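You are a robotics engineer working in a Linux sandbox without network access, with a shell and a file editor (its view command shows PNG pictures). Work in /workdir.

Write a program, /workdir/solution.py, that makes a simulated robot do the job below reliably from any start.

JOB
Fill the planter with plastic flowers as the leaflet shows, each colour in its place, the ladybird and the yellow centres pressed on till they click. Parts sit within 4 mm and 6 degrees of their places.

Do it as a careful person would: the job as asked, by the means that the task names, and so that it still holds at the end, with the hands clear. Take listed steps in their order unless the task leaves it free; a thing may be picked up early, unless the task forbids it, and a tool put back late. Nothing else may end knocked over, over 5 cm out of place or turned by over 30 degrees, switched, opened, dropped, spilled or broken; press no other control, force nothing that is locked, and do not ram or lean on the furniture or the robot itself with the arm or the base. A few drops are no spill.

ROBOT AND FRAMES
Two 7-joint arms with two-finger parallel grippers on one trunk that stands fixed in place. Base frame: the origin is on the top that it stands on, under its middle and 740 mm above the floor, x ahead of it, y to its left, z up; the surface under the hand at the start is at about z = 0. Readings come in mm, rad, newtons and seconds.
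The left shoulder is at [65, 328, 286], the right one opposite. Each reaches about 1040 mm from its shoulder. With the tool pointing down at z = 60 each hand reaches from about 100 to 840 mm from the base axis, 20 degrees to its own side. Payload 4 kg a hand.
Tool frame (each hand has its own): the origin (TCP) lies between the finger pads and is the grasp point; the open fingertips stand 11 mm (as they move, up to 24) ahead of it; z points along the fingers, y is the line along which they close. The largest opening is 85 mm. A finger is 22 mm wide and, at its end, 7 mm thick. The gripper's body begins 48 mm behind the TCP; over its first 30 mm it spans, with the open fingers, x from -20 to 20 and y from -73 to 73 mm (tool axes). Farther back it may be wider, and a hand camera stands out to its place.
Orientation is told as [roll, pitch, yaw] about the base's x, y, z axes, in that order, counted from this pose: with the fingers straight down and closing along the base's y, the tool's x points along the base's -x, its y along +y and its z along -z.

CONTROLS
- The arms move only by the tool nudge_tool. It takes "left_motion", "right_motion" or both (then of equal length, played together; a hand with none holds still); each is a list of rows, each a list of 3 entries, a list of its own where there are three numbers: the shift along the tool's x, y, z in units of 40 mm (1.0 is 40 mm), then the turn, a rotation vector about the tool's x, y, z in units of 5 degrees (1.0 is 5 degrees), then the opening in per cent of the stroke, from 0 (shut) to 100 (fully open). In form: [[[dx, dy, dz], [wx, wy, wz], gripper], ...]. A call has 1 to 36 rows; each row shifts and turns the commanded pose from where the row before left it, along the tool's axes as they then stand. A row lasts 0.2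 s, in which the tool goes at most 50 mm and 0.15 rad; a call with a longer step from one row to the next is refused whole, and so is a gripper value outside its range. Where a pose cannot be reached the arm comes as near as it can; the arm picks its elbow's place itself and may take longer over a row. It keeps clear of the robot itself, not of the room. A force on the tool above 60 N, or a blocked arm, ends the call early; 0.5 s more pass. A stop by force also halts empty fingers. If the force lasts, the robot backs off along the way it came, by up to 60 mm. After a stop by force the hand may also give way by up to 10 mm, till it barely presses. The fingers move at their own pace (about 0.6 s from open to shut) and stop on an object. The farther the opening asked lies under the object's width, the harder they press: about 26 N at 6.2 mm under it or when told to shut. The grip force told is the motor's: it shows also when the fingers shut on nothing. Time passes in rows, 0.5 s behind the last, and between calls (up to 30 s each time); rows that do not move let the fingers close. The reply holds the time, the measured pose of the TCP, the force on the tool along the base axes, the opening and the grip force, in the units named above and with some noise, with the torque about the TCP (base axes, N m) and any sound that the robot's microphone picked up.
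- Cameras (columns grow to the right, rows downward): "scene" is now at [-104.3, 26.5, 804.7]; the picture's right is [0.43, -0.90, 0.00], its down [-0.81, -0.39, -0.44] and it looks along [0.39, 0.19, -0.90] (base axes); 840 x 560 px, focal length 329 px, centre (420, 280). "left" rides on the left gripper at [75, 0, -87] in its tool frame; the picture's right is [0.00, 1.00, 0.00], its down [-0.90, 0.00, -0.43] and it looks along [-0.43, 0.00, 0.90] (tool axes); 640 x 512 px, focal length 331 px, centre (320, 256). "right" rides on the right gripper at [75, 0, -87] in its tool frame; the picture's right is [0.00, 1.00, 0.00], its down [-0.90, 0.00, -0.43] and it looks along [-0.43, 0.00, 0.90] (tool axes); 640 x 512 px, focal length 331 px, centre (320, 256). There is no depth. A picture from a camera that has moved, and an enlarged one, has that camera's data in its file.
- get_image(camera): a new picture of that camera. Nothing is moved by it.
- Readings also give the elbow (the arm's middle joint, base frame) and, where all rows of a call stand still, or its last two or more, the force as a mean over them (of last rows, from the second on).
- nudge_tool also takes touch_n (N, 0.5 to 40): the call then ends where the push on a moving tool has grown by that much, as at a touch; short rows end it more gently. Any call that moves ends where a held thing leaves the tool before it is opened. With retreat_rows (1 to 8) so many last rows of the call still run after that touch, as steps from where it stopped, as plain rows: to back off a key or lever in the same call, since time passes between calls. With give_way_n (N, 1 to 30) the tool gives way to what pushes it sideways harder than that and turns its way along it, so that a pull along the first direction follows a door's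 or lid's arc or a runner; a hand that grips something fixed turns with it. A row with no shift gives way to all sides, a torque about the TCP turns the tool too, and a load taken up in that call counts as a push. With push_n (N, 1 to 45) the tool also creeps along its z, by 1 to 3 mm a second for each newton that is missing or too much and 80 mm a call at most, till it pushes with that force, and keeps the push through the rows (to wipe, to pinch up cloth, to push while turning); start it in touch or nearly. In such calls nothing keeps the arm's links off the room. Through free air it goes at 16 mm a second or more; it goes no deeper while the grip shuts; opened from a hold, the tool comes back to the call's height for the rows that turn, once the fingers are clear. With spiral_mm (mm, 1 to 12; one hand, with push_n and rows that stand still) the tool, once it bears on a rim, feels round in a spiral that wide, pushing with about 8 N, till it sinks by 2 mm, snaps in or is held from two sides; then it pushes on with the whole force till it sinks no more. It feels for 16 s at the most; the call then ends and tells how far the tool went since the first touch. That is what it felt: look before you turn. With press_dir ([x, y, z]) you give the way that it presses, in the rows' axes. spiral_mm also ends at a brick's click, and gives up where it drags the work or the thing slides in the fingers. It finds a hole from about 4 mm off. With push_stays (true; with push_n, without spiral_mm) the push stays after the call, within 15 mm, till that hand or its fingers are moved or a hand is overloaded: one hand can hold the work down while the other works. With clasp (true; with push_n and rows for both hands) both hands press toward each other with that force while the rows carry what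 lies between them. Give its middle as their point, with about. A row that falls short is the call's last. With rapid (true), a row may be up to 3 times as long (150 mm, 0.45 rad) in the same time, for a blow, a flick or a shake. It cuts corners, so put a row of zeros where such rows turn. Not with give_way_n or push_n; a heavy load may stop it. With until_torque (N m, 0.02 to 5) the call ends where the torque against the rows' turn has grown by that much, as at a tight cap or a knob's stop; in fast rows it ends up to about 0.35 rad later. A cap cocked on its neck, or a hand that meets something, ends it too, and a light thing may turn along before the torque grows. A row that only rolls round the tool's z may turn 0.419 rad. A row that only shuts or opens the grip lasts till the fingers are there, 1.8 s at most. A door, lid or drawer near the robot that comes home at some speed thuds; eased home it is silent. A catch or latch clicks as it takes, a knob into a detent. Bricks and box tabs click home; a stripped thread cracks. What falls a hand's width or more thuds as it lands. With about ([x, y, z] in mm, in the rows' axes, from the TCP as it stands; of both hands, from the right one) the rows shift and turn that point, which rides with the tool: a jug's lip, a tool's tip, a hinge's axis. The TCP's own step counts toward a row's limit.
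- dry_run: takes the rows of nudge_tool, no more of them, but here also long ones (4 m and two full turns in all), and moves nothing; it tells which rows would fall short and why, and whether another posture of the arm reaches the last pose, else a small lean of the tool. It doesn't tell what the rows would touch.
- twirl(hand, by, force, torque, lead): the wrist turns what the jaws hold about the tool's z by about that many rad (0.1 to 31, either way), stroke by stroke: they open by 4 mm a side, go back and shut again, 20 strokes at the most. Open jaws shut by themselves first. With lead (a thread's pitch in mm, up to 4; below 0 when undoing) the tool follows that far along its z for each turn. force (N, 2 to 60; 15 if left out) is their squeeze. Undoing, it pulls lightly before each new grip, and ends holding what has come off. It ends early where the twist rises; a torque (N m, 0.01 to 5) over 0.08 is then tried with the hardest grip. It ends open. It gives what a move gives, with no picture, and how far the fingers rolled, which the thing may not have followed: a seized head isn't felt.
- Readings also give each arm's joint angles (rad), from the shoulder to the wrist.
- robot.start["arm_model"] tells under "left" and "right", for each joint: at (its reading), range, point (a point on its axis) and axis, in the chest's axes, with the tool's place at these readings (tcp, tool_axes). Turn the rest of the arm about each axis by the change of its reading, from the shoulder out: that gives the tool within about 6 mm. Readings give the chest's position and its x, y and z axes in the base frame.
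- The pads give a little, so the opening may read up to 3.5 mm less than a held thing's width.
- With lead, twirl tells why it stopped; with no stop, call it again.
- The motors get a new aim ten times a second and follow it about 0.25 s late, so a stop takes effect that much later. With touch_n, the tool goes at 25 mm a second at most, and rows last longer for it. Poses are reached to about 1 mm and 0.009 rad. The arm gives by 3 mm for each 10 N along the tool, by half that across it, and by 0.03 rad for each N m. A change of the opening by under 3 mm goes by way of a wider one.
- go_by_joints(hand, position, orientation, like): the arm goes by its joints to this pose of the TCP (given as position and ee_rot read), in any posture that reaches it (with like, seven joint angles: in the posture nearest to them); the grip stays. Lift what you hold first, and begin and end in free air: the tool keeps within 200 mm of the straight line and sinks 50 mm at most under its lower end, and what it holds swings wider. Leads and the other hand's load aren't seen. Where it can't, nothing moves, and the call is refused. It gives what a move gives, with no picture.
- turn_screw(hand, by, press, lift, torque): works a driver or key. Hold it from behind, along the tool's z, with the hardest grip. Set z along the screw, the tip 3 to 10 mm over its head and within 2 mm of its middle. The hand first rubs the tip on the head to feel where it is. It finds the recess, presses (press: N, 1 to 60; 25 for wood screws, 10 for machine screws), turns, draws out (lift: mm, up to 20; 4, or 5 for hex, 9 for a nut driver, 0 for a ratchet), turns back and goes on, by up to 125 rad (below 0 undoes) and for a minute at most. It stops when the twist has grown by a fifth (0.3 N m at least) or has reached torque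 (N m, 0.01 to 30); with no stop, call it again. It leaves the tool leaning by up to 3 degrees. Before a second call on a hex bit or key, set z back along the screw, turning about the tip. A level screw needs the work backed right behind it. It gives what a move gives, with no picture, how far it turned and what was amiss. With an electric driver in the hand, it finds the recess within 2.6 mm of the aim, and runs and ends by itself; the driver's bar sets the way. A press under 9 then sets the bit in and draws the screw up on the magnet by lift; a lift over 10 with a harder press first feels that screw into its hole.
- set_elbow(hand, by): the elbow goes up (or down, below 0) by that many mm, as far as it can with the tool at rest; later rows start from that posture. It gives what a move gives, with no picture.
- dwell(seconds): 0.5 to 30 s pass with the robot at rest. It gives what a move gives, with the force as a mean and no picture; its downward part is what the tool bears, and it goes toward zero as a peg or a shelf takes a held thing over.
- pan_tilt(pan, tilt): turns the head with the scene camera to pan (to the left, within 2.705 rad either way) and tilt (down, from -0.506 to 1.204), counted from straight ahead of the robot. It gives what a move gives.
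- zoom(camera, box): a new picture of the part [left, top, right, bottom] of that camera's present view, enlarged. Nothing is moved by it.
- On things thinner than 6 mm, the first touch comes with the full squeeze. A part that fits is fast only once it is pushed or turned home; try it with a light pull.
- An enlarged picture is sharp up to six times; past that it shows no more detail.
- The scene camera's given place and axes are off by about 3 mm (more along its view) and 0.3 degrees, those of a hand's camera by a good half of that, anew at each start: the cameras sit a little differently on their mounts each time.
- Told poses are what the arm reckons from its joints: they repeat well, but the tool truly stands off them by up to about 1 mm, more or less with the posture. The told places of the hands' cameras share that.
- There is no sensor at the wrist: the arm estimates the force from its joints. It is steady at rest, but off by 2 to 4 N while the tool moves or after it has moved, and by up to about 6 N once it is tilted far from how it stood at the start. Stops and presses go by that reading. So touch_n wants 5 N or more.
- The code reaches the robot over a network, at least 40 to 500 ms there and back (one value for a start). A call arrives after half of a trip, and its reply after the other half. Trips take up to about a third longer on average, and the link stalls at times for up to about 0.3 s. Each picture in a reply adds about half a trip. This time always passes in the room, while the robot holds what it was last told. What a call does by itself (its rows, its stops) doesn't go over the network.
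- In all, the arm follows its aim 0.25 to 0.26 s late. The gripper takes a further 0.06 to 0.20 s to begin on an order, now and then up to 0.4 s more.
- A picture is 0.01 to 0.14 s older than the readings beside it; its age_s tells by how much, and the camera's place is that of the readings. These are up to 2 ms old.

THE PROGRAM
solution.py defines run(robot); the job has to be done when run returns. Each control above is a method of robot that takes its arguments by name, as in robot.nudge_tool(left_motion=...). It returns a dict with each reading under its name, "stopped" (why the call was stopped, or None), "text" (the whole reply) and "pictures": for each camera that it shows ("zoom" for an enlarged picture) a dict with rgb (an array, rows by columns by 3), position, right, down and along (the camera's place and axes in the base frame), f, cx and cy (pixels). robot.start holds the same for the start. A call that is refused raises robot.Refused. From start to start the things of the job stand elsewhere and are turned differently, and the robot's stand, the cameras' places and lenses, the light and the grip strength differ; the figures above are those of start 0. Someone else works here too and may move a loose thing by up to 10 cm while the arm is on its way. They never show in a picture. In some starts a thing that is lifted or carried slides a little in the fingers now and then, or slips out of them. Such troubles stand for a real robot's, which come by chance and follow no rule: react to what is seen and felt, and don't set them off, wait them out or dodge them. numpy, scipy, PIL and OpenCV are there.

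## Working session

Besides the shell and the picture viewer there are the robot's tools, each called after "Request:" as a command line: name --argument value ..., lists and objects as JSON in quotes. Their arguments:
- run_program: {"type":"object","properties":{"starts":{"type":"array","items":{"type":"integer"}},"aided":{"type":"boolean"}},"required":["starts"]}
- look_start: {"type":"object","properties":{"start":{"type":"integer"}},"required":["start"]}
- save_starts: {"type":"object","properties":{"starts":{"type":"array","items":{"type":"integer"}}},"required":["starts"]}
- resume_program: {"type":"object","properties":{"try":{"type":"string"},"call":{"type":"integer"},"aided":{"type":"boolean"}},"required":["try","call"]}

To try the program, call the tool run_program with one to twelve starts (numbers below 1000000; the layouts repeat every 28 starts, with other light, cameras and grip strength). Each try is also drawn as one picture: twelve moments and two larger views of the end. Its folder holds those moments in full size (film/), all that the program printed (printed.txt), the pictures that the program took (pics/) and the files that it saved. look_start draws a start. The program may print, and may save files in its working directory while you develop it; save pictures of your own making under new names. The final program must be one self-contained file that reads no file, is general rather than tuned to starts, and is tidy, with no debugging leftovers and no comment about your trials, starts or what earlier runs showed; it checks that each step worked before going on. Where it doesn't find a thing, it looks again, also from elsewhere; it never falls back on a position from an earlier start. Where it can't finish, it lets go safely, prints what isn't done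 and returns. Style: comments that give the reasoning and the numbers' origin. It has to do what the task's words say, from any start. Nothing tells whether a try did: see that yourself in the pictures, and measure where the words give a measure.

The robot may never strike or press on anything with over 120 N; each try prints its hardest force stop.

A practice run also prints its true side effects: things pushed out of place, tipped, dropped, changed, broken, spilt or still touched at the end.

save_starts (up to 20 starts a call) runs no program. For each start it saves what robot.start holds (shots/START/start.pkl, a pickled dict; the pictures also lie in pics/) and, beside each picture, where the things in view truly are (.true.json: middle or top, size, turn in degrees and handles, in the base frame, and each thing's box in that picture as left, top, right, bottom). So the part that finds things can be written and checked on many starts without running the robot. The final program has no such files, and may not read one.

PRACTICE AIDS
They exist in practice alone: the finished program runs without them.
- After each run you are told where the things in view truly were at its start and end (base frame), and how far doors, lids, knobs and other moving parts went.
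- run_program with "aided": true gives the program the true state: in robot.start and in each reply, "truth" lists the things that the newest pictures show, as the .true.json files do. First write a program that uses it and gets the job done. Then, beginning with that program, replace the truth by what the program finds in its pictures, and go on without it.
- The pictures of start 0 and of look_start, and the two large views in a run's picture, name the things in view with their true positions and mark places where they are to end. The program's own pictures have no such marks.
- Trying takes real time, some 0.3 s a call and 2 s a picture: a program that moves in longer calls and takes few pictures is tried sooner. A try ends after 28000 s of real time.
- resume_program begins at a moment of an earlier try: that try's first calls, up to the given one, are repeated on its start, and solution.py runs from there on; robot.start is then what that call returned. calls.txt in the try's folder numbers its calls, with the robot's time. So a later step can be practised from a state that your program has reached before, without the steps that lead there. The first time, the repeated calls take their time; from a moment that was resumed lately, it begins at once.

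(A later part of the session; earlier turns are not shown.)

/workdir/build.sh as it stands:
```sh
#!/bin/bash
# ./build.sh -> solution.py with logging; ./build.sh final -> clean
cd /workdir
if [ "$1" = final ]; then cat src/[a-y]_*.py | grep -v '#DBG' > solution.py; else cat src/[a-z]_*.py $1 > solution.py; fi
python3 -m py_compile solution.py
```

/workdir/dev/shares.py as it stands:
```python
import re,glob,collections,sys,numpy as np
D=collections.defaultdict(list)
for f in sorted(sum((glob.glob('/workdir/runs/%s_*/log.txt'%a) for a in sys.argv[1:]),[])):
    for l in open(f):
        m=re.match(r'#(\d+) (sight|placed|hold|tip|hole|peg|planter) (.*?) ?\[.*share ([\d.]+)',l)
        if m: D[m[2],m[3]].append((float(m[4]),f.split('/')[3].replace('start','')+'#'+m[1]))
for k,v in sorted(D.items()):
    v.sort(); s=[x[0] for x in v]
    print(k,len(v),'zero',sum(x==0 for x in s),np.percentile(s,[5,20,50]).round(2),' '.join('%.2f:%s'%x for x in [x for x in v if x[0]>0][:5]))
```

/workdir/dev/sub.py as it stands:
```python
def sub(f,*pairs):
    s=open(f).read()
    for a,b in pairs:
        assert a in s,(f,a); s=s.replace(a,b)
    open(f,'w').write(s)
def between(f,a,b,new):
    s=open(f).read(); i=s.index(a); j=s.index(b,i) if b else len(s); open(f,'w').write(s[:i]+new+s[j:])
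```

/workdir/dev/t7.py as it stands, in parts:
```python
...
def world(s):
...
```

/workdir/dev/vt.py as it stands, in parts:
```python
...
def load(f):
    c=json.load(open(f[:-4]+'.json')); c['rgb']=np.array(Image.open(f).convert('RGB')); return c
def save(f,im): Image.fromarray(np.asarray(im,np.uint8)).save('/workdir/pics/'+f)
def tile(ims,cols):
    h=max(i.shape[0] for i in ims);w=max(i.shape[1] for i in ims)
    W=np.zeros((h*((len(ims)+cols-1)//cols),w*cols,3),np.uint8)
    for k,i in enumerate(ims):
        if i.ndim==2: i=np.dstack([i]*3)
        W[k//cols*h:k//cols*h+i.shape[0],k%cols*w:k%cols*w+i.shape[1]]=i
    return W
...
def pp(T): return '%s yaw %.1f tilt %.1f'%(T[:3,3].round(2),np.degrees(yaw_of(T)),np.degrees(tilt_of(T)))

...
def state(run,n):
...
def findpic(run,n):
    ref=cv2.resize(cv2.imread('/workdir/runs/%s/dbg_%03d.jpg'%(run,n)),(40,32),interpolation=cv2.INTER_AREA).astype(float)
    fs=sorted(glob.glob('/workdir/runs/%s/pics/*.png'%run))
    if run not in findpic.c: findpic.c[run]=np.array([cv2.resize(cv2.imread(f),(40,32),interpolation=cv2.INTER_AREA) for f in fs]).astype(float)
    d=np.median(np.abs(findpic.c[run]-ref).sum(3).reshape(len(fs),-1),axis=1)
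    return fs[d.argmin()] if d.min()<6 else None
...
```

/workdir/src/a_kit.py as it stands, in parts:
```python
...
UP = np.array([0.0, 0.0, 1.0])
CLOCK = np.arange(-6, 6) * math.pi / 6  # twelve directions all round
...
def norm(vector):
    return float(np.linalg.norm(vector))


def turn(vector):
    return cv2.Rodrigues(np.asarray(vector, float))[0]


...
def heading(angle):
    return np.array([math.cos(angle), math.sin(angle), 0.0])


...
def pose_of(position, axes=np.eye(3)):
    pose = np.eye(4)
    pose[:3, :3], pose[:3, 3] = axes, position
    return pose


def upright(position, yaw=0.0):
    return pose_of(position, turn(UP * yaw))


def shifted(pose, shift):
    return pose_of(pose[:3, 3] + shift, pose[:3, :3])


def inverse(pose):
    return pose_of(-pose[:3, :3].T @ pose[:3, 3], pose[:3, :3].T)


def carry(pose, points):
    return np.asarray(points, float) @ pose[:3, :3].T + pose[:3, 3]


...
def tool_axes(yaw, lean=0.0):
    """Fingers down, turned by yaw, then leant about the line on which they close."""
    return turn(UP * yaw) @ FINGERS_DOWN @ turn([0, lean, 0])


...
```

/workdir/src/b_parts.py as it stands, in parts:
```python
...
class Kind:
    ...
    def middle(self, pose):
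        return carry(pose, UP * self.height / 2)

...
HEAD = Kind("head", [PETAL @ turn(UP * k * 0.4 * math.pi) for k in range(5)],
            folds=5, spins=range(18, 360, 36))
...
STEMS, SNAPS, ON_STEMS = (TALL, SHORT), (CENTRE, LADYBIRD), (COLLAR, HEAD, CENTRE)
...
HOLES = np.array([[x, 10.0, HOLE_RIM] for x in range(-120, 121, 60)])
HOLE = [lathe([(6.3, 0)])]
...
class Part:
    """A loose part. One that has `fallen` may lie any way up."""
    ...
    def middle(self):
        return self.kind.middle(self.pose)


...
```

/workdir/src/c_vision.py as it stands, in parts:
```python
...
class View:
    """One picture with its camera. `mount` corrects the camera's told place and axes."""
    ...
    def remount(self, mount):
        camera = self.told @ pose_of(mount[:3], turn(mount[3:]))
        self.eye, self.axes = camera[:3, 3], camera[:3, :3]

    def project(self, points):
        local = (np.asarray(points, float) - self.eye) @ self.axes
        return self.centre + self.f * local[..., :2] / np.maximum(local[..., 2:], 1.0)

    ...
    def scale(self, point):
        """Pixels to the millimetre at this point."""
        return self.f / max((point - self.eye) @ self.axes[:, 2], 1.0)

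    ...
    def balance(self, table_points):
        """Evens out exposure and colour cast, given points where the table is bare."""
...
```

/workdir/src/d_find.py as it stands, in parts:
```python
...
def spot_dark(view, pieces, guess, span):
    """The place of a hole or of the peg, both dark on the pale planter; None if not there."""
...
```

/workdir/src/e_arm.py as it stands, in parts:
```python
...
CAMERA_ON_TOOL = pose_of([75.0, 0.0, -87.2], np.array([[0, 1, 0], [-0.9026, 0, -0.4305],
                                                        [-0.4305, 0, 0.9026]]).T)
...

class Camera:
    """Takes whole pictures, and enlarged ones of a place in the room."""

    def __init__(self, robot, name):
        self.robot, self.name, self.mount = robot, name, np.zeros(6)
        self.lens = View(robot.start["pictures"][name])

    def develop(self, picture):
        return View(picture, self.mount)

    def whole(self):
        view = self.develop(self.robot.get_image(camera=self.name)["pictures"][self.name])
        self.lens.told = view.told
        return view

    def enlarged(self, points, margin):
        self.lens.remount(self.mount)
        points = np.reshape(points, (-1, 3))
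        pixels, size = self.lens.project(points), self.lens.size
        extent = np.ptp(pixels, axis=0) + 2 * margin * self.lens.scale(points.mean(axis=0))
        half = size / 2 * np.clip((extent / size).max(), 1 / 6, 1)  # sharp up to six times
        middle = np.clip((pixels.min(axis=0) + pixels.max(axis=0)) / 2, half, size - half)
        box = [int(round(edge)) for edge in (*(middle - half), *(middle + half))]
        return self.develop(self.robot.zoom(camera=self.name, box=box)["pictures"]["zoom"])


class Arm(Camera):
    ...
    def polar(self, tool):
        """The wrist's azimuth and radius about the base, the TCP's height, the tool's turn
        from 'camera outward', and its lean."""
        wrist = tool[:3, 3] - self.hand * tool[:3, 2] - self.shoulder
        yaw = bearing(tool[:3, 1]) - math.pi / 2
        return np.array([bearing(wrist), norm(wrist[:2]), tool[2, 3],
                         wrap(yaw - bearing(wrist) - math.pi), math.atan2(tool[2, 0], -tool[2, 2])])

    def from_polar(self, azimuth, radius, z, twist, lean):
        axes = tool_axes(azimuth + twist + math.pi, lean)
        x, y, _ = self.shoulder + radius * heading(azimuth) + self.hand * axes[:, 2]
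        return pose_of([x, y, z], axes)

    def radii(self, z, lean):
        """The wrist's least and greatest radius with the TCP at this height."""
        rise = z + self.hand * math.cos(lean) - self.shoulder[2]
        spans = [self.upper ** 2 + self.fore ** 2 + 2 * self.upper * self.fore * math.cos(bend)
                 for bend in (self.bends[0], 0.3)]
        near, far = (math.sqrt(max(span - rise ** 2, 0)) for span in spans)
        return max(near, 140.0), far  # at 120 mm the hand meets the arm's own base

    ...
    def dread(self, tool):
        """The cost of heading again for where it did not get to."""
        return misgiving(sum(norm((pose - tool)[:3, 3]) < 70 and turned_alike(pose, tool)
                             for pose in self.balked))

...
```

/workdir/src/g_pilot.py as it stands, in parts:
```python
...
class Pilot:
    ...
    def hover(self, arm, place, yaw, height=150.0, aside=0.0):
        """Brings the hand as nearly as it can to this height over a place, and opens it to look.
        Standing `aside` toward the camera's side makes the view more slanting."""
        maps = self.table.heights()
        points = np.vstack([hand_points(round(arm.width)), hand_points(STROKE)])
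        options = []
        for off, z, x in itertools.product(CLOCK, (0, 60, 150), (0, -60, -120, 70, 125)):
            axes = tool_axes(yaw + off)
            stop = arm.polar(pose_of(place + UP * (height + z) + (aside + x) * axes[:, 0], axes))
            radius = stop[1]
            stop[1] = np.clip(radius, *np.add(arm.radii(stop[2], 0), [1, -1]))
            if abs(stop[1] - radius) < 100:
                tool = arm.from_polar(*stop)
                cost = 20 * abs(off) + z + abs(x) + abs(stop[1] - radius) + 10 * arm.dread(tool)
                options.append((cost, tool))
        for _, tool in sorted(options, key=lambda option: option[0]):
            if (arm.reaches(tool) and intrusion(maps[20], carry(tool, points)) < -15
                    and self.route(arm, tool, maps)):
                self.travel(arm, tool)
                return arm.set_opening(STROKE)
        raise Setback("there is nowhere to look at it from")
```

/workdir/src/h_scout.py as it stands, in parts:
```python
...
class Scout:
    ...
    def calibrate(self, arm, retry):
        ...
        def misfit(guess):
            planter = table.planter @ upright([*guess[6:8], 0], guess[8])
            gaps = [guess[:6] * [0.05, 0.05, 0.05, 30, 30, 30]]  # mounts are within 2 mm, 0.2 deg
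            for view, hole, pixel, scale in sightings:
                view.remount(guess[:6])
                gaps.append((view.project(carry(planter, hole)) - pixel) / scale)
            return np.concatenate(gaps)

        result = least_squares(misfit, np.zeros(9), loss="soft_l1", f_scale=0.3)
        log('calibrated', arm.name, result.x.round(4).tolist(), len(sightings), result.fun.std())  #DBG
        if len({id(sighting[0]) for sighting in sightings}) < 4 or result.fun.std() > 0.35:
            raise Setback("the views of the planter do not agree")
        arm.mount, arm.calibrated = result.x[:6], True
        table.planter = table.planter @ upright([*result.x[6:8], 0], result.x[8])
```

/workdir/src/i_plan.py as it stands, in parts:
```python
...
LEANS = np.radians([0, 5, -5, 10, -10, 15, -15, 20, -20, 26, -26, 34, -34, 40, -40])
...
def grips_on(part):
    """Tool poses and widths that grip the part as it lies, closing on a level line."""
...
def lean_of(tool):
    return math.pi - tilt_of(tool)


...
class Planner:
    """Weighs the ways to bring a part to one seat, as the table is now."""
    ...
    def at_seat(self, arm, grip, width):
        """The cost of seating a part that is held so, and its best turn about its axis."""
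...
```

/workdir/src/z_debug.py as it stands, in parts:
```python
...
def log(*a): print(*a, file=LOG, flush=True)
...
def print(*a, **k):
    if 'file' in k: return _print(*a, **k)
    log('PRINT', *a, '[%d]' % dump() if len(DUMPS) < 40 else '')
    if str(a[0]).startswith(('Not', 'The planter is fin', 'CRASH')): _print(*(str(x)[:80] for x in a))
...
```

View /workdir/pics/a.png

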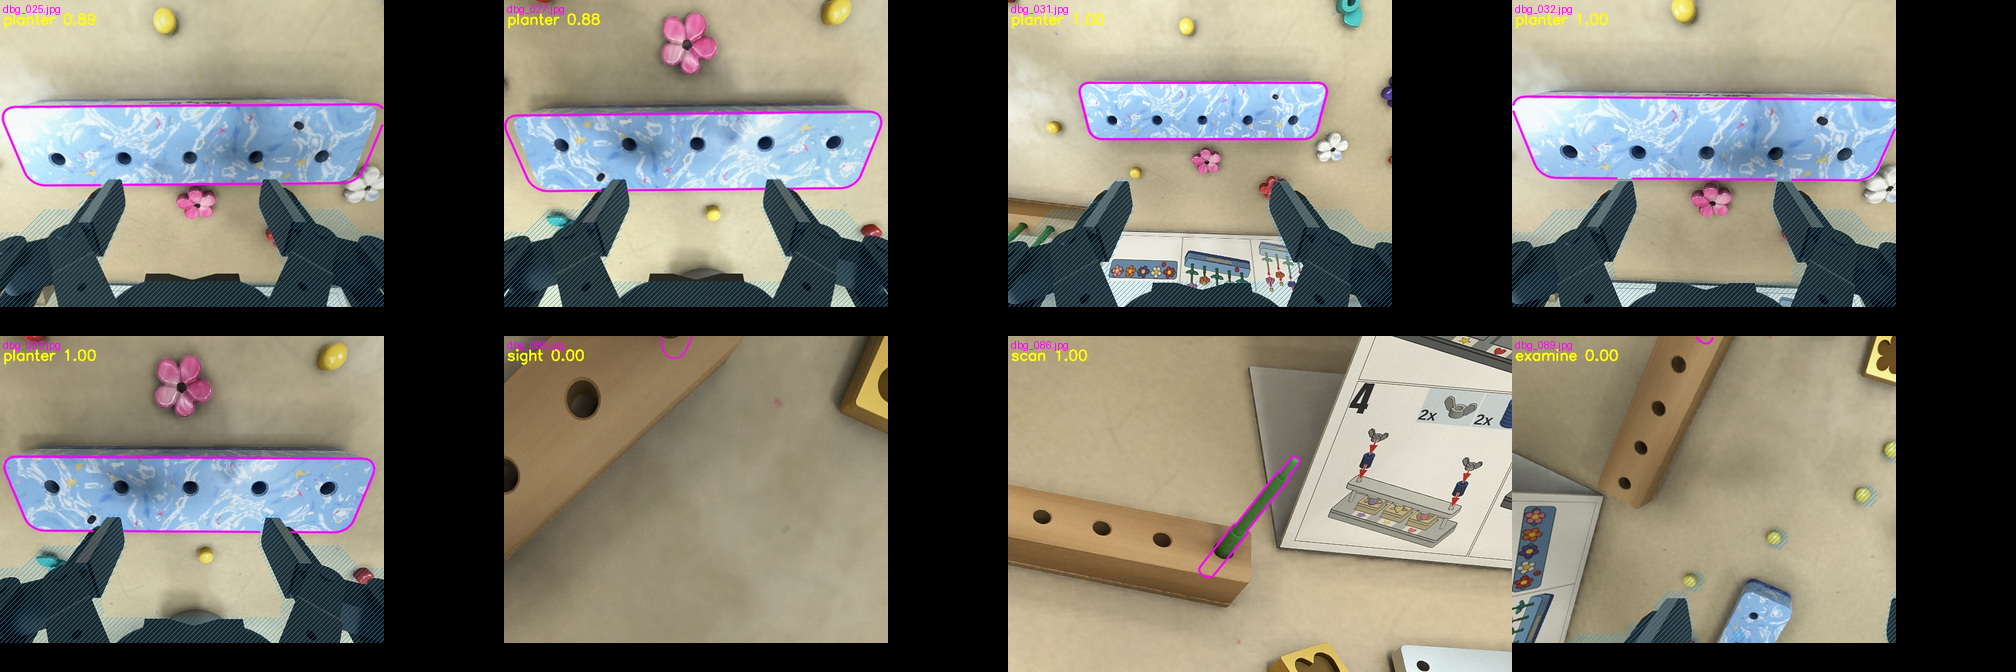

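```bash
cd /workdir && cat > dev/t21.py <<'E'
exec(open('/workdir/dev/vt.py').read())
run=sys.argv[1]; job=state(run,1); t=job.table
ns=[int(a) for a in sys.argv[2:]]
S=[]
for n in ns:
    f=findpic(run,n); k=int(f.split('/')[-1].split('_')[0]); f=glob.glob('/workdir/runs/%s/pics/%03d_zoom.png'%(run,k+1))[0]
    v=View(load(f)); v.balance(t.bare)
    for h in HOLES:
        p=spot_dark(v,HOLE,carry(t.planter,h),9)
        if p is not None: S.append((v,h,v.project(p),v.scale(p),n))
def misfit(g,mode):
    planter=t.planter@upright([*g[6:8],0],g[8])
    if mode>=1: planter=planter@pose_of([0,0,0],turn([g[9],g[10],0]))
    if mode>=2: planter=shifted(planter,UP*g[11])
    gaps=[g[:6]*[0.05,0.05,0.05,30,30,30],g[9:]*[30,30,0.2]]
    for v,h,px,sc,n in S:
        v.remount(g[:6]); gaps.append((v.project(carry(planter,h))-px)/sc)
    return np.concatenate(gaps)
for mode in (0,1,2):
    r=least_squares(misfit,np.zeros(12),loss='soft_l1',f_scale=0.3,args=(mode,))
    M=pose_of(r.x[:3],turn(r.x[3:6])); C=CAMERA_ON_TOOL
    # level shift of what is seen at 20, 60, 120 mm ahead of the TCP
    sh=[]
    for d in (20,60,120):
        ray=carry(inverse(C),[0,0,d]); cam=C@M; w=cam[:3,:3]@ray; sh.append((cam[:3,3]+w*(d-cam[2,3])/w[2])[:2].round(2).tolist())
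    print(mode,r.x.round(4).tolist(),'std %.3f'%r.fun.std(),sh)
    if mode==0: print(r.fun[9:].reshape(-1,10) if len(S)==20 else '')
E
python3 dev/t21.py 033_start22 31 32 33 34; python3 dev/t21.py 033_start22 39 40 41 42;  python3 dev/t21.py 033_start22 23 25 27 29
```

```text
0 [0.2831, -0.1137, 2.0198, -0.003, -0.0042, -0.0023, -0.1088, -0.3697, -0.0009, -0.0, -0.0, -0.0] std 0.482 [[0.07, -0.2], [-0.36, -0.39], [-0.78, -0.68]]

1 [0.2964, -0.0943, 2.0385, -0.0029, -0.0042, -0.0023, -0.0847, -0.3666, -0.001, 0.0, -0.001, -0.0] std 0.483 [[0.06, -0.19], [-0.37, -0.39], [-0.8, -0.68]]
2 [0.2958, -0.0529, 1.9511, -0.0029, -0.0042, -0.0023, -0.0847, -0.3669, -0.001, 0.0, -0.001, 0.0971] std 0.483 [[-0.01, -0.19], [-0.42, -0.39], [-0.83, -0.68]]
0 [-0.094, 2.0135, -2.3909, 0.0016, -0.0005, 0.0001, 3.2931, -1.9611, 0.0135, 0.0, 0.0, -0.0] std 0.118 [[-2.63, -0.16], [-2.02, -0.18], [-1.49, -0.2]]
[[ 0.05 -0.09 -0.01 -0.14 -0.01 -0.11  0.04 -0.18  0.12 -0.25]
 [ 0.01  0.27 -0.13  0.22 -0.09  0.15  0.01  0.14  0.01  0.05]
 [-0.01 -0.1  -0.02 -0.09  0.08 -0.16  0.19 -0.09  0.08 -0.23]
 [-0.02  0.24 -0.05  0.22  0.03  0.08 -0.09  0.1  -0.17  0.04]]
1 [-0.0846, 2.0194, -2.3882, 0.0017, -0.0005, 0.0001, 3.3032, -1.9639, 0.0134, -0.0001, -0.0013, 0.0] std 0.113 [[-2.64, -0.16], [-2.02, -0.18], [-1.49, -0.2]]
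2 [-0.085, 1.9469, -2.236, 0.0017, -0.0005, 0.0001, 3.3031, -1.964, 0.0134, -0.0001, -0.0013, -0.1688] std 0.113 [[-2.52, -0.16], [-1.94, -0.18], [-1.43, -0.2]]Traceback (most recent call last):
  File "/workdir/dev/t21.py", line 6, in <module>
    f=findpic(run,n); k=int(f.split('/')[-1].split('_')[0]); f=glob.glob('/workdir/runs/%s/pics/%03d_zoom.png'%(run,k+1))[0]
                                                               ~~~~~~~~~~~~~~~~~~~~~~~~~~~~~~~~~~~~~~~~~~~~~~~~~~~~~~~~~~^^^
IndexError: list index out of range
```

```bash
cd /workdir && python3 - <<'E'
exec(open('/workdir/dev/sub.py').read())
sub('dev/t21.py',("print(r.fun[9:].reshape(-1,10) if len(S)==20 else '')","[print(s[4],s[1][0],s[2].round(),round(s[3],2),e) for s,e in zip(S,r.fun[9:].reshape(-1,2))]"))
E
cat >> dev/t21.py <<'E'
ims=[]
for v,h,px,sc,n in S:
    im=cv2.resize(cv2.getRectSubPix(v.rgb.astype(np.uint8),(50,50),tuple(map(float,px))),None,fx=4,fy=4,interpolation=cv2.INTER_CUBIC); cv2.circle(im,(100,100),2,(255,0,255),-1); ims.append(im)
save('a.png',tile(ims,8))
E
python3 dev/t21.py 033_start22 39 40 41 42 | cut -c1-150; cat runs/033_start22/pics/*right.json | head -c 600; echo; cat $(ls runs/033_start22/pics/*left.json | head -1)
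```

```text
0 [0.2831, -0.1137, 2.0198, -0.003, -0.0042, -0.0023, -0.1088, -0.3697, -0.0009, -0.0, -0.0, -0.0] std 0.482 [[0.07, -0.2], [-0.36, -0.39], [-0.78, -0
39 -60.0 [578. 259.] 2.9 [-0.73  0.31]
39 0.0 [402. 258.] 2.9 [-0.58  0.36]
39 60.0 [226. 257.] 2.9 [-0.42  0.41]
39 120.0 [ 51. 256.] 2.9 [-0.36  0.46]
40 -60.0 [585. 257.] 2.9 [ 0.51 -0.55]
40 0.0 [409. 256.] 2.9 [ 0.46 -0.5 ]
40 60.0 [232. 255.] 2.9 [ 0.44 -0.43]
40 120.0 [ 57. 253.] 2.9 [ 0.49 -0.34]
41 -60.0 [ 55. 258.] 2.9 [-0.15  0.41]
41 0.0 [232. 259.] 2.9 [-0.74  0.48]
41 60.0 [408. 260.] 2.9 [-1.01  0.59]
41 120.0 [584. 261.] 2.9 [-0.98  0.72]
42 -60.0 [ 60. 259.] 2.9 [ 0.83 -0.66]
42 0.0 [236. 260.] 2.9 [ 0.44 -0.55]
42 60.0 [412. 261.] 2.89 [ 0.31 -0.43]
42 120.0 [586. 262.] 2.89 [ 0.43 -0.28]
1 [0.2964, -0.0943, 2.0385, -0.0029, -0.0042, -0.0023, -0.0847, -0.3666, -0.001, 0.0, -0.001, -0.0] std 0.483 [[0.06, -0.19], [-0.37, -0.39], [-0.8, -
2 [0.2958, -0.0529, 1.9511, -0.0029, -0.0042, -0.0023, -0.0847, -0.3669, -0.001, 0.0, -0.001, 0.0971] std 0.483 [[-0.01, -0.19], [-0.42, -0.39], [-0.8
{"position": [387.6, -285.5, 362.0], "right": [0.0042, 1.0, -0.0002], "down": [0.9043, -0.0037, 0.4267], "along": [0.4267, -0.002, -0.9043], "f": 330.6, "cx": 320.0, "cy": 256.0, "age_s": 0.04}{"position": [200.5, 15.2, 297.1], "right": [-0.0151, 0.9999, 0.0004], "down": [0.9024, 0.0134, 0.4307], "along": [0.4307, 0.0069, -0.9025], "f": 330.6, "cx": 320.0, "cy": 256.0, "age_s": 0.035}{"position": [200.3, 14.7, 196.8], "right": [-0.0228, 0.9998, -0.0009], "down": [0.9011, 0.0209, 0.433], "along": [0.4329, 0.009, -0.9014], "f": 330.6, "cx": 320.0, "cy": 256.0, "age_s": 0.034}{"position": [350.3,
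{"position": [289.4, 95.4, 445.8], "right": [-0.0032, 1.0, -0.0019], "down": [0.9013, 0.0038, 0.4332], "along": [0.4332, -0.0003, -0.9013], "f": 330.6, "cx": 320.0, "cy": 256.0, "age_s": 0.021}
```

View /workdir/pics/a.png

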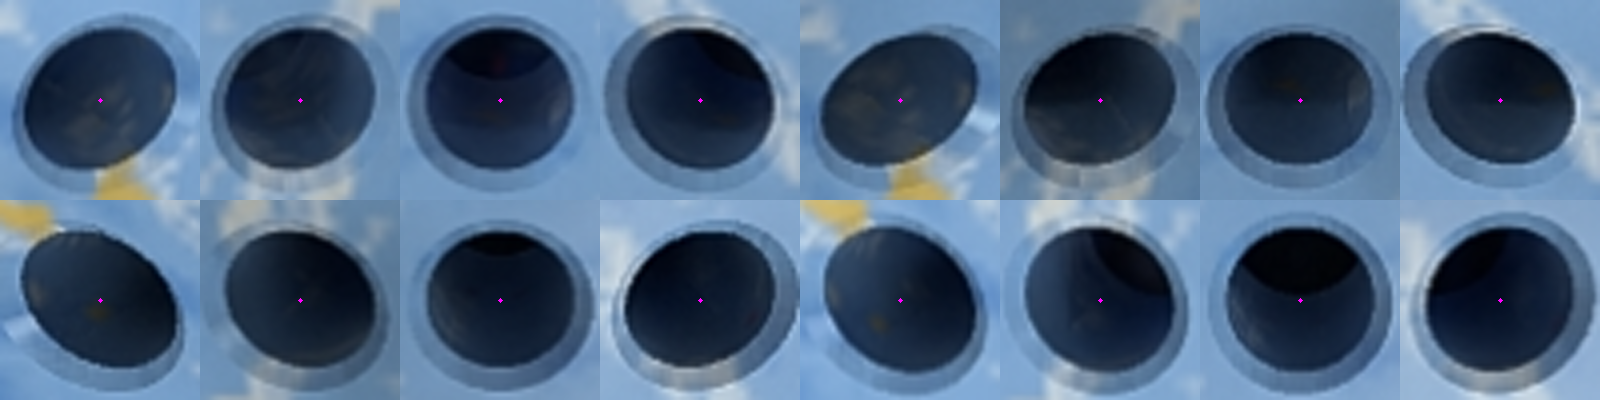

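```bash
cd /workdir && cat > dev/pecks.py <<'E'
import re,glob,sys
for f in sorted(sum((glob.glob('/workdir/runs/%s_*/log.txt'%a) for a in sys.argv[1:]),[])):
    cal=[];out=[];n=0;cur=None;arm=''
    for l in list(open(f))+['===== x']:
        if l.startswith('calibrated'): cal.append(l.split()[1][0]+l.split()[-1][:4])
        if l.startswith('choose'): arm=l.split()[1][0]
        if l.startswith('====='):
            if n>1: out.append('%s:%s%d'%(cur,arm,n))
            n=0; m=re.search('stem|collar|head|centre|lady',l); cur=m and m[0][:4]
        n+=l.startswith('lowered')
    print(f.split('/')[3],' '.join(cal),'|',' '.join(out))
E
python3 dev/pecks.py 031 032 033
```

```text
031_start12 l0.15 r0.15 | coll:r5 coll:r16 coll:l2 head:r3
031_start13 l0.06 r0.04 | coll:r11
031_start25 l0.10 r0.07 | coll:r7
031_start27 l0.06 r0.12 | stem:r4 coll:l3 head:r16
031_start6 l0.05 r0.05 | coll:r5 head:l3
031_start7 l0.06 r0.06 | coll:r2
032_start11 l0.07 r0.07 | coll:r9 coll:r9
032_start5 l0.07 r0.04 | coll:r8
032_start6 r0.05 l0.06 | stem:l16
032_start7 l0.08 r0.09 | coll:r4
032_start8 l0.06 r0.05 | stem:r4 coll:l2 coll:r2
032_start9 l0.08 r0.08 | 
033_start15 l0.13 r0.13 | stem:r6 stem:r8 stem:r4 stem:r4
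033_start16 l0.17 r0.17 | stem:r2
033_start18 l0.06 r0.06 | lady:r2 coll:r11 coll:l2 coll:r4
033_start19 l0.08 r0.09 | stem:r6 stem:r4 stem:r2 coll:r2
033_start20 l0.09 r0.13 | coll:r3 coll:l3
033_start21 l0.06 r0.19 | coll:r4
033_start22 l0.12 r0.38 r0.37 r0.49 r0.49 | stem:l2
033_start23 l0.27 r0.16 | coll:l2
033_start24 l0.29 r0.05 l0.07 | 
033_start26 l0.05 r0.08 | stem:r3 coll:r2
033_start9 l0.07 r0.16 | coll:r3 coll:r2
```

```bash
cd /workdir && cat > dev/pecks2.py <<'E'
import re,glob,sys
for f in sorted(sum((glob.glob('/workdir/runs/%s_*/log.txt'%a) for a in sys.argv[1:]),[])):
    L=[];cur=None;ch=''
    for l in list(open(f))+['===== x']:
        if l.startswith('choose'): ch=l.split(' cost')[0][7:]
        if l.startswith('   in hand'): ih=l[11:].split(' slid')[0]
        if l.startswith('====='):
            if len(L)>3: print(f.split('/')[3],cur,ch,ih,'|',' '.join(x.split()[2].split('.')[0] for x in L),L[0][L[0].index('['):].strip(),L[-1][L[-1].index('['):].strip())
            L=[]; m=re.search('stem|collar|head|centre|lady',l); cur=m and m[0][:4]
        if l.startswith('lowered'): L.append(l)
E
python3 dev/pecks2.py 031 032 033
```

```text
031_start12 coll right [ 48. -15.] [ 0.01 -0.05  0.06] yaw -0.1 tilt 0.0 | 65 65 66 66 -0 [-0.1  0.5] [-0.3  0. ]
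031_start12 coll right [-23.  15.] [1.41 0.02 0.46] yaw 0.4 tilt 1.2 | 67 67 67 67 67 67 67 55 55 55 55 56 56 55 56 48 [0.7 0.2] [-2.9  2.4]
031_start13 coll right [73. 15.] [ 0.08  0.02 -2.52] yaw 0.2 tilt 2.6 | 69 69 69 68 58 57 56 55 55 55 2 [0.4 0.5] [1.3 1. ]
031_start25 coll right [147. -34.] [0.1  0.04 0.06] yaw 0.1 tilt 0.0 | 66 66 66 66 66 66 -0 [0.1 0.4] [ 1.2 -0.8]
031_start27 stem right [54.  0.] [-0.02 -0.26 -2.86] yaw 0.0 tilt 0.0 | 22 22 23 -0 [-0.5  0. ] [ 0.1 -0.5]
031_start27 head right [28.  0.] [-0.49 -3.41  3.82] yaw -4.7 tilt 1.3 | 24 24 24 24 24 24 24 24 24 24 24 24 24 24 24 24 [ 0.3 -0.4] [-0.6  1.9]
031_start6 coll right [ 5. 15.] [-0.09 -0.02 -0.14] yaw -0.2 tilt 0.1 | 65 66 66 66 -0 [ 0.1 -0. ] [-1.7  0.7]
032_start11 coll right [ 72. -15.] [0.04 0.06 0.15] yaw 0.2 tilt 0.0 | 66 66 66 66 66 67 66 66 0 [ 0.5 -1.6] [ 0.5 -0.8]
032_start11 coll right [-31.  15.] [-1.42  0.07  0.18] yaw -0.1 tilt 0.0 | 65 65 65 65 65 65 65 65 0 [0.5 0.7] [-1.5 -0.6]
032_start5 coll right [ 5. 15.] [-0.03  0.   -0.04] yaw -0.1 tilt 0.0 | 66 65 66 66 66 65 66 -0 [0.3 0.8] [-2.2  0.5]
032_start6 stem left [-157.   60.] [ 6.13  0.51 -6.51] yaw 0.0 tilt 4.6 | 21 21 21 21 21 21 20 20 21 20 20 20 20 21 21 18 [ 0.7 -0.9] [-0.9  0.3]
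032_start7 coll right [-42.  20.] [-0.09 -0.02 -0.03] yaw 0.0 tilt 0.0 | 65 66 66 -0 [0.2 0.9] [ 0.4 -0.6]
032_start8 stem right [-43.   0.] [ 0.26 -0.25  0.02] yaw 0.0 tilt 0.2 | 25 25 26 0 [-0.   0.4] [-0.5 -0. ]
033_start15 stem right [66.  0.] [-0.03  0.1   0.85] yaw 0.0 tilt 0.0 | 25 25 26 25 27 0 [0.  0.4] [-0.4  0.4]
033_start15 stem right [81.  0.] [0.05 0.04 0.97] yaw 0.0 tilt 0.0 | 26 26 26 26 26 26 26 0 [-0.4  0.2] [-0.4  0.2]
033_start15 stem right [-29.   0.] [ 0.39 -0.18  0.19] yaw 0.0 tilt 0.0 | 26 25 27 0 [0.3 0.2] [-0.5  0.4]
033_start15 stem right [12.  0.] [ 0.36 -0.01  0.06] yaw -0.0 tilt 0.0 | 25 25 26 0 [-0.9  0.1] [-0.   0.1]
033_start18 coll right [ 45. -15.] [-0.01 -0.05  0.04] yaw -0.1 tilt 0.0 | 66 66 66 66 66 66 66 66 66 66 -0 [0.6 0.6] [-0.2  0.2]
033_start18 coll right [144. -20.] [ 0.22  0.02 -0.02] yaw 0.0 tilt 0.0 | 66 66 66 -0 [-0.1  0.1] [-0.7  0.8]
033_start19 stem right [-88.   0.] [-0.07  0.12 -2.77] yaw -0.0 tilt 0.0 | 23 22 24 21 24 -1 [-0.1  0.3] [-0.7  0.8]
033_start19 stem right [53.  0.] [-0.21 -0.48 -0.99] yaw 0.0 tilt 0.0 | 24 23 24 -0 [0.4 0.1] [-0.2  0.2]
033_start21 coll right [-22.  15.] [ 0.01 -0.04 -0.07] yaw -0.1 tilt 0.0 | 49 42 14 0 [-1.  -0.9] [ 0.1 -0. ]
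```

```bash
cd /workdir && python3 - <<'E'
exec(open('/workdir/dev/sub.py').read())
sub('src/h_scout.py',('''            gaps = [guess[:6] * [0.05, 0.05, 0.05, 30, 30, 30]]  # mounts are within 2 mm, 0.2 deg
            for view, hole, pixel, scale in sightings:
                view.remount(guess[:6])
                gaps.append((view.project(carry(planter, hole)) - pixel) / scale)
''','''            tilt = turn([*guess[9:], 0])  # the tool truly leans a little from what the joints tell
            gaps = [guess * [0.05, 0.05, 0.05, 30, 30, 30, 0, 0, 0, 10, 10]]  # 2 mm, 0.2, 0.6 deg
            for view, hole, pixel, scale in sightings:
                view.remount(guess[:6])
                tcp = view.tool[:3, 3]
                gaps.append((view.project(tcp + (carry(planter, hole) - tcp) @ tilt) - pixel) / scale)
'''),('np.zeros(9), loss','np.zeros(11), loss'),('result.fun.std() > 0.35','result.fun.std() > 0.35 + 0.1 * retry'))
between('src/g_pilot.py','        for off, z, x in itertools.product(CLOCK','        for _, tool in sorted(options','''        for off, z, x in itertools.product(CLOCK, (0, 60, 150), (0, -50, -95, 70, 125)):
            axes = tool_axes(yaw + off)
            stop = arm.polar(pose_of(place + UP * (height + z) + (aside + x) * axes[:, 0], axes))
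            radius = stop[1]
            stop[1] = np.clip(radius, *np.add(arm.radii(stop[2], 0), [1, -1]))
            tool = arm.from_polar(*stop)
            if in_view(tool, place):
                cost = 20 * abs(off) + z + abs(x) + abs(stop[1] - radius) + 10 * arm.dread(tool)
                options.append((cost, tool))
''')
sub('src/e_arm.py',('''class Camera:''','''def in_view(tool, place):
    """Whether the hand camera shows the place well: above the open fingers or between them."""
    across, down, depth = carry(inverse(tool @ CAMERA_ON_TOOL), place)
    return -0.6 * depth < down < 0.5 * depth and abs(across) < (0.7 if down < 0 else 0.22) * depth


class Camera:'''))
E
cat > dev/t22.py <<'E'
exec(open('/workdir/dev/vt.py').read())
job=state('033_start22',5); a=[x for x in job.arms if x.name=='left'][0]
job.pilot.travel=lambda arm,tool: print(arm.name,tool[:3,3],np.degrees(arm.polar(tool)[3:]))
for a in job.arms:
  a.set_opening=lambda o:0
  for p in ([457,-385,107.],[600,-400,7.],[100,100,50.],[300,0,7.]):
    try: job.pilot.hover(a,np.array(p),2.36)
    except Setback as e: print(a.name,p,e)
E
python3 dev/t22.py
```

```text
left [ 385.1  -255.56  257.  ] [76.17  0.  ]
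left [ 495.08 -222.58  157.  ] [156.99   0.  ]
left [100. 100. 200.] [35.32  0.  ]
left [300.   0. 157.] [9.17 0.  ]
right [ 457. -385.  257.] [-36.9   0. ]
right [ 575.06 -308.33  157.  ] [-77.2   0. ]
right [100. 100. 200.] [-129.49    0.  ]
right [300.   0. 217.] [-98.78   0.  ]
```

```bash
cd /workdir && grep -v '^  \. ' runs/033_start18/log.txt | awk '/===== red ladybird 1/,/===== green short stem of flower 4 1/' | grep -v 'fallen' | cut -c1-130 | sed -n '8,50p'; grep -v '^  \. ' runs/033_start20/log.txt | grep -B5 -A3 'no longer where' | cut -c1-130
```

```text
   in hand [-0.5  -0.1  -0.55] yaw -0.0 tilt 0.3 slid 0.9 share 0.91 20.4
#44 planter  [242.06 -46.44   0.  ] yaw -77.4 tilt 0.0 share 1.00
#45 peg  [201.52  37.02  40.  ] yaw 0.0 tilt 0.0 share 1.00
#46 hold ladybird [202.06  36.23  52.68] yaw -168.6 tilt 0.0 share 0.91
   in hand [-0.48 -0.1  -0.62] yaw -1.0 tilt 0.3 slid 0.2 share 0.91 20.4
lowered: short 1.1  snap touch [ 0.3 -0.4]
#47 placed ladybird [201.08  37.05  40.19] yaw -171.4 tilt 0.0 share 0.93
   off [ 0.71 -0.44  0.19] yaw -4.0 tilt 0.0 trust 0.93
CORRECT red ladybird
choose right [-45.   0.] cost 0.1
grip [ 0.07  0.   26.5 ] 20.0
#48 hold ladybird [201.36  37.1   40.47] yaw -170.5 tilt 0.0 share 0.90
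lowered: short 0.1 snap  [-0. -0.]
#49 placed ladybird [201.19  37.23  40.21] yaw -168.4 tilt 0.0 share 0.96
   off [ 0.57 -0.59  0.21] yaw -1.0 tilt 0.0 trust 0.96
===== green short stem of flower 2 1 cpu 33 real 214
#50 sight short stem [ 449.15 -256.77    5.9 ] yaw 0.0 tilt 0.0 share 0.97
choose right [-101.    0.] cost 0.2
#51 sight short stem [ 449.29 -256.35    5.82] yaw 0.0 tilt 0.0 share 1.00
grip [-0.5  -0.   86.58] 8.8
PRINT The green short stem of flower 2: the right arm did not arrive (stopped (right hand): the held thing left the tool; the comm
===== green short stem of flower 2 2 cpu 36 real 232
DROPPED [307.67 -28.58 181.92] yaw 90.3 tilt 0.5
#52 scan short stem [382.47 -82.14   6.  ] yaw 0.0 tilt 0.0 share 0.44
#53 scan tall stem [369.99 -45.37   5.99] yaw 0.0 tilt 0.0 share 0.27
#54 scan tall stem [354.89 -20.01   6.  ] yaw 0.0 tilt 0.0 share 0.16
#55 scan lost short stem [ 385.13 -104.67    6.  ] yaw 114.6 tilt 90.0 share 0.99
#56 examine short stem [ 385.13 -104.1     5.92] yaw 114.7 tilt 90.0 share 0.97
#57 examine short stem [ 385.13 -104.1     5.92] yaw 114.7 tilt 90.0 share 0.97
choose right [-134.   45.] cost 14.9
grip [46.24 -0.   75.13] 8.8
#58 hold short stem [271.27  21.66 182.2 ] yaw -167.5 tilt 0.7 share 0.99
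   in hand [-0.46  0.78  0.59] yaw 0.0 tilt 0.7 slid 1.1 share 0.99 8.8
#59 planter  [242.34 -45.61   0.  ] yaw -77.4 tilt 0.0 share 1.00
#60 hole  [237.65  14.92  38.4 ] yaw 0.0 tilt 0.0 share 1.00
#61 hold short stem [238.75  15.08  45.96] yaw -167.6 tilt 0.0 share 0.99
   in hand [-0.48  0.66  0.51] yaw 0.0 tilt 0.6 slid 0.1 share 0.99 8.8
lowered: short 0.5   [-0.  -0.2]
#62 placed short stem [235.24  14.41  11.97] yaw -77.4 tilt 0.0 share 0.97
   off [-0.12 -3.82 -0.03] yaw 0.0 tilt 0.0 trust 0.97
===== green short stem of flower 4 1 cpu 49 real 294
#142 sight head [397.33 424.46  -0.07] yaw 26.7 tilt 0.0 share 0.85
choose left [-111.   -5.] cost 2.6
#143 sight head [394.52 420.52  -0.03] yaw 31.4 tilt 0.0 share 0.00
   fallen [(np.float64(1.76), 0, 0), (np.float64(1.61), 180, 0), (np.float64(1.49), 2, -2), (np.float64(1.44), 7, -2)] overlap 0.8
#144 scan lost head [370.72 364.18   0.  ] yaw 26.5 tilt 0.0 share 0.88
PRINT The red head of flower 1: it is no longer where it was seen. [1]
===== red head of flower 1 2 cpu 83 real 615
   fallen [(np.float64(1.57), 0, 0), (np.float64(1.55), 180, 0), (np.float64(1.21), 8, -7), (np.float64(1.16), 172, -8)] overlap 0
#145 examine head [371.02 363.75  -0.  ] yaw 26.7 tilt 0.0 share 0.83
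```

```bash
cd /workdir && cat dev/t7.py
```

```text
exec(open('/workdir/dev/vt.py').read())
class R: pass
K={'flower head':HEAD,'leaf collar':COLLAR,'flower centre':CENTRE,'tall stem':TALL,'short stem':SHORT,'ladybird':LADYBIRD}
def world(s):
    r=R(); r.start=pickle.load(open(f'/workdir/shots/{s}/start.pkl','rb'))
    arms=[Arm(r,'left'),Arm(r,'right')]; t=Table(arms); t.ceiling[:]=0
    for a,o in itertools.permutations(arms):
        a.calibrated=True; az=math.copysign(2.2,a.shoulder[1]); a.pose=a.aim=a.from_polar(az,450,420,0,0); q=a.posture(a.pose)
        a.elbow=a.shoulder+a.upper*(math.sin(q[1])*heading(az)+math.cos(q[1])*UP); o.neighbour=a.spine(); a.parked=True
    seen={}
    for cam in ('scene','left','right'):
        T=json.load(open(f'/workdir/shots/{s}/pics/000_{cam}.true.json'))
        for x in T.get('things',T): seen[x['name'],tuple(x['centre'])]=x
    for x in seen.values():
        pose=upright([*x['centre'][:2],0],np.radians(x['yaw']))
        if x['name']=='marbled planter': t.planter=pose
        elif x['name'] in K:
            k=K[x['name']]; t.enter(Part(k,'x',shifted(pose,UP*6*(k in STEMS))))
    t.low=np.array([-100,-1000.]); t.high=np.array([720.,1000])
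    t.seats=seats_in_order(HEAD_COLOURS)
    return arms,t
def routed(h,t,arms):
    h.arm.width=h.width+GAP
    return '' if Pilot(arms,t).route(h.arm,shifted(h.tool,UP*30),t.heights()) else ' NOROUTE'
if __name__=='__main__':
  for s in map(int,sys.argv[1:]) if sys.argv[1:] else range(28):
    arms,t=world(s); out=[]
    for p in t.parts:
        seat=[q for q in t.seats if q.kind is p.kind][0]
        d=min(norm((a.shoulder-p.middle())[:2]) for a in arms); m=norm(p.middle()[:2])
        if d<170 or m<170:
            h,c=Planner(arms,t,seat,p).best_hold(p); out.append('%s %s d%.0f %s'%(p.kind.name[-6:],p.middle()[:2].round(),d,'NONE' if h is None else '%.0f%s%.0f%s'%(c,h.arm.name[0],np.degrees(lean_of(h.tool)),routed(h,t,arms))))
    t.parts=[]; cs=[]
    for seat in t.seats:
        p=Part(seat.kind,'x',t.planter@seat.place); pl=Planner(arms,t,seat,p)
        gs=list(grips_on(p)); gs=gs if seat.kind.folds else gs[:len(LEANS)]
        if seat.kind is HEAD: gs=gs[:2*len(LEANS)]
        best=np.inf
        for tool,w in gs:
            if best>12*lean_of(tool): best=min([best]+[pl.at_seat(a,inverse(tool)@p.pose,w)[0] for a in arms])
        cs.append(best); seat.filled=True
    print(s,'; '.join(out),'| seats',' '.join('%.0f'%c for c in cs),flush=True)
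```

```bash
cd /workdir && cat > dev/t23.py <<'E'
__name__='x'
exec(open('/workdir/dev/t7.py').read())
rng=np.random.default_rng(int(sys.argv[1])); bad=n=0
for s in range(int(sys.argv[1]),28,2):
    arms,t=world(s); P0=t.planter
    if P0 is None: continue
    parts=t.parts; t.parts=[]
    for k in range(3):
        for _ in range(200):
            P=shifted(P0,rng.uniform(50,100)*heading(rng.uniform(0,6.28)))@upright([0,0,0],rng.uniform(-.05,.05))
            def gap(p): q=np.abs(carry(inverse(P),np.array([*p[:2],0.])))[:2]-[155,37]; return norm(np.maximum(q,0))
            if all(gap(p.middle())>p.kind.radius+10+20*(p.kind in STEMS) for p in parts) and all(gap(b)>60 for b in t.bases) and gap([-30,0])>50: break
        else: continue
        t.planter=P; cs=[]
        for seat in t.seats: seat.filled=False
        for seat in t.seats:
            if seat.hole in (0,4,None):
                p=Part(seat.kind,'x',t.planter@seat.place); pl=Planner(arms,t,seat,p)
                gs=list(grips_on(p)); gs=gs if seat.kind.folds else gs[:len(LEANS)]
                if seat.kind is HEAD: gs=gs[:2*len(LEANS)]
                best=np.inf
                for tool,w in gs:
                    if best>12*lean_of(tool)+3: best=min([best]+[pl.at_seat(a,inverse(tool)@p.pose,w)[0] for a in arms])
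                cs.append(best)
            seat.filled=True
        n+=1
        if max(cs)>10: bad+=1; print(s,pp(P0),'->',pp(P),' '.join('%.0f'%c for c in cs),flush=True)
print(n,bad)
E
(timeout 550 python3 dev/t23.py 0 > /tmp/a0 2>&1 &  timeout 550 python3 dev/t23.py 1 > /tmp/a1 2>&1; wait); cat /tmp/a0 /tmp/a1
```

```text
14 [230. 184.   0.] yaw 174.0 tilt 0.0 -> [169.17 212.59   0.  ] yaw 176.7 tilt 0.0 1 0 2 5 22 0 0 5 3
42 1
3 [162. 118.   0.] yaw -97.0 tilt 0.0 -> [157.02 197.49   0.  ] yaw -95.1 tilt 0.0 5 4 0 inf 5 5 3 0 0
17 [183. 549.   0.] yaw -154.0 tilt 0.0 -> [235.27 536.41   0.  ] yaw -153.8 tilt 0.0 1 0 4 6 inf 0 0 4 1
17 [183. 549.   0.] yaw -154.0 tilt 0.0 -> [ 95.77 532.95   0.  ] yaw -153.4 tilt 0.0 1 0 5 5 inf 0 0 4 3
25 [ 197. -104.    0.] yaw 95.0 tilt 0.0 -> [ 149.63 -160.63    0.  ] yaw 94.3 tilt 0.0 2 4 0 inf 5 7 4 0 0
42 4
```

```bash
cd /workdir && ./build.sh
```

```text
(no output)
```

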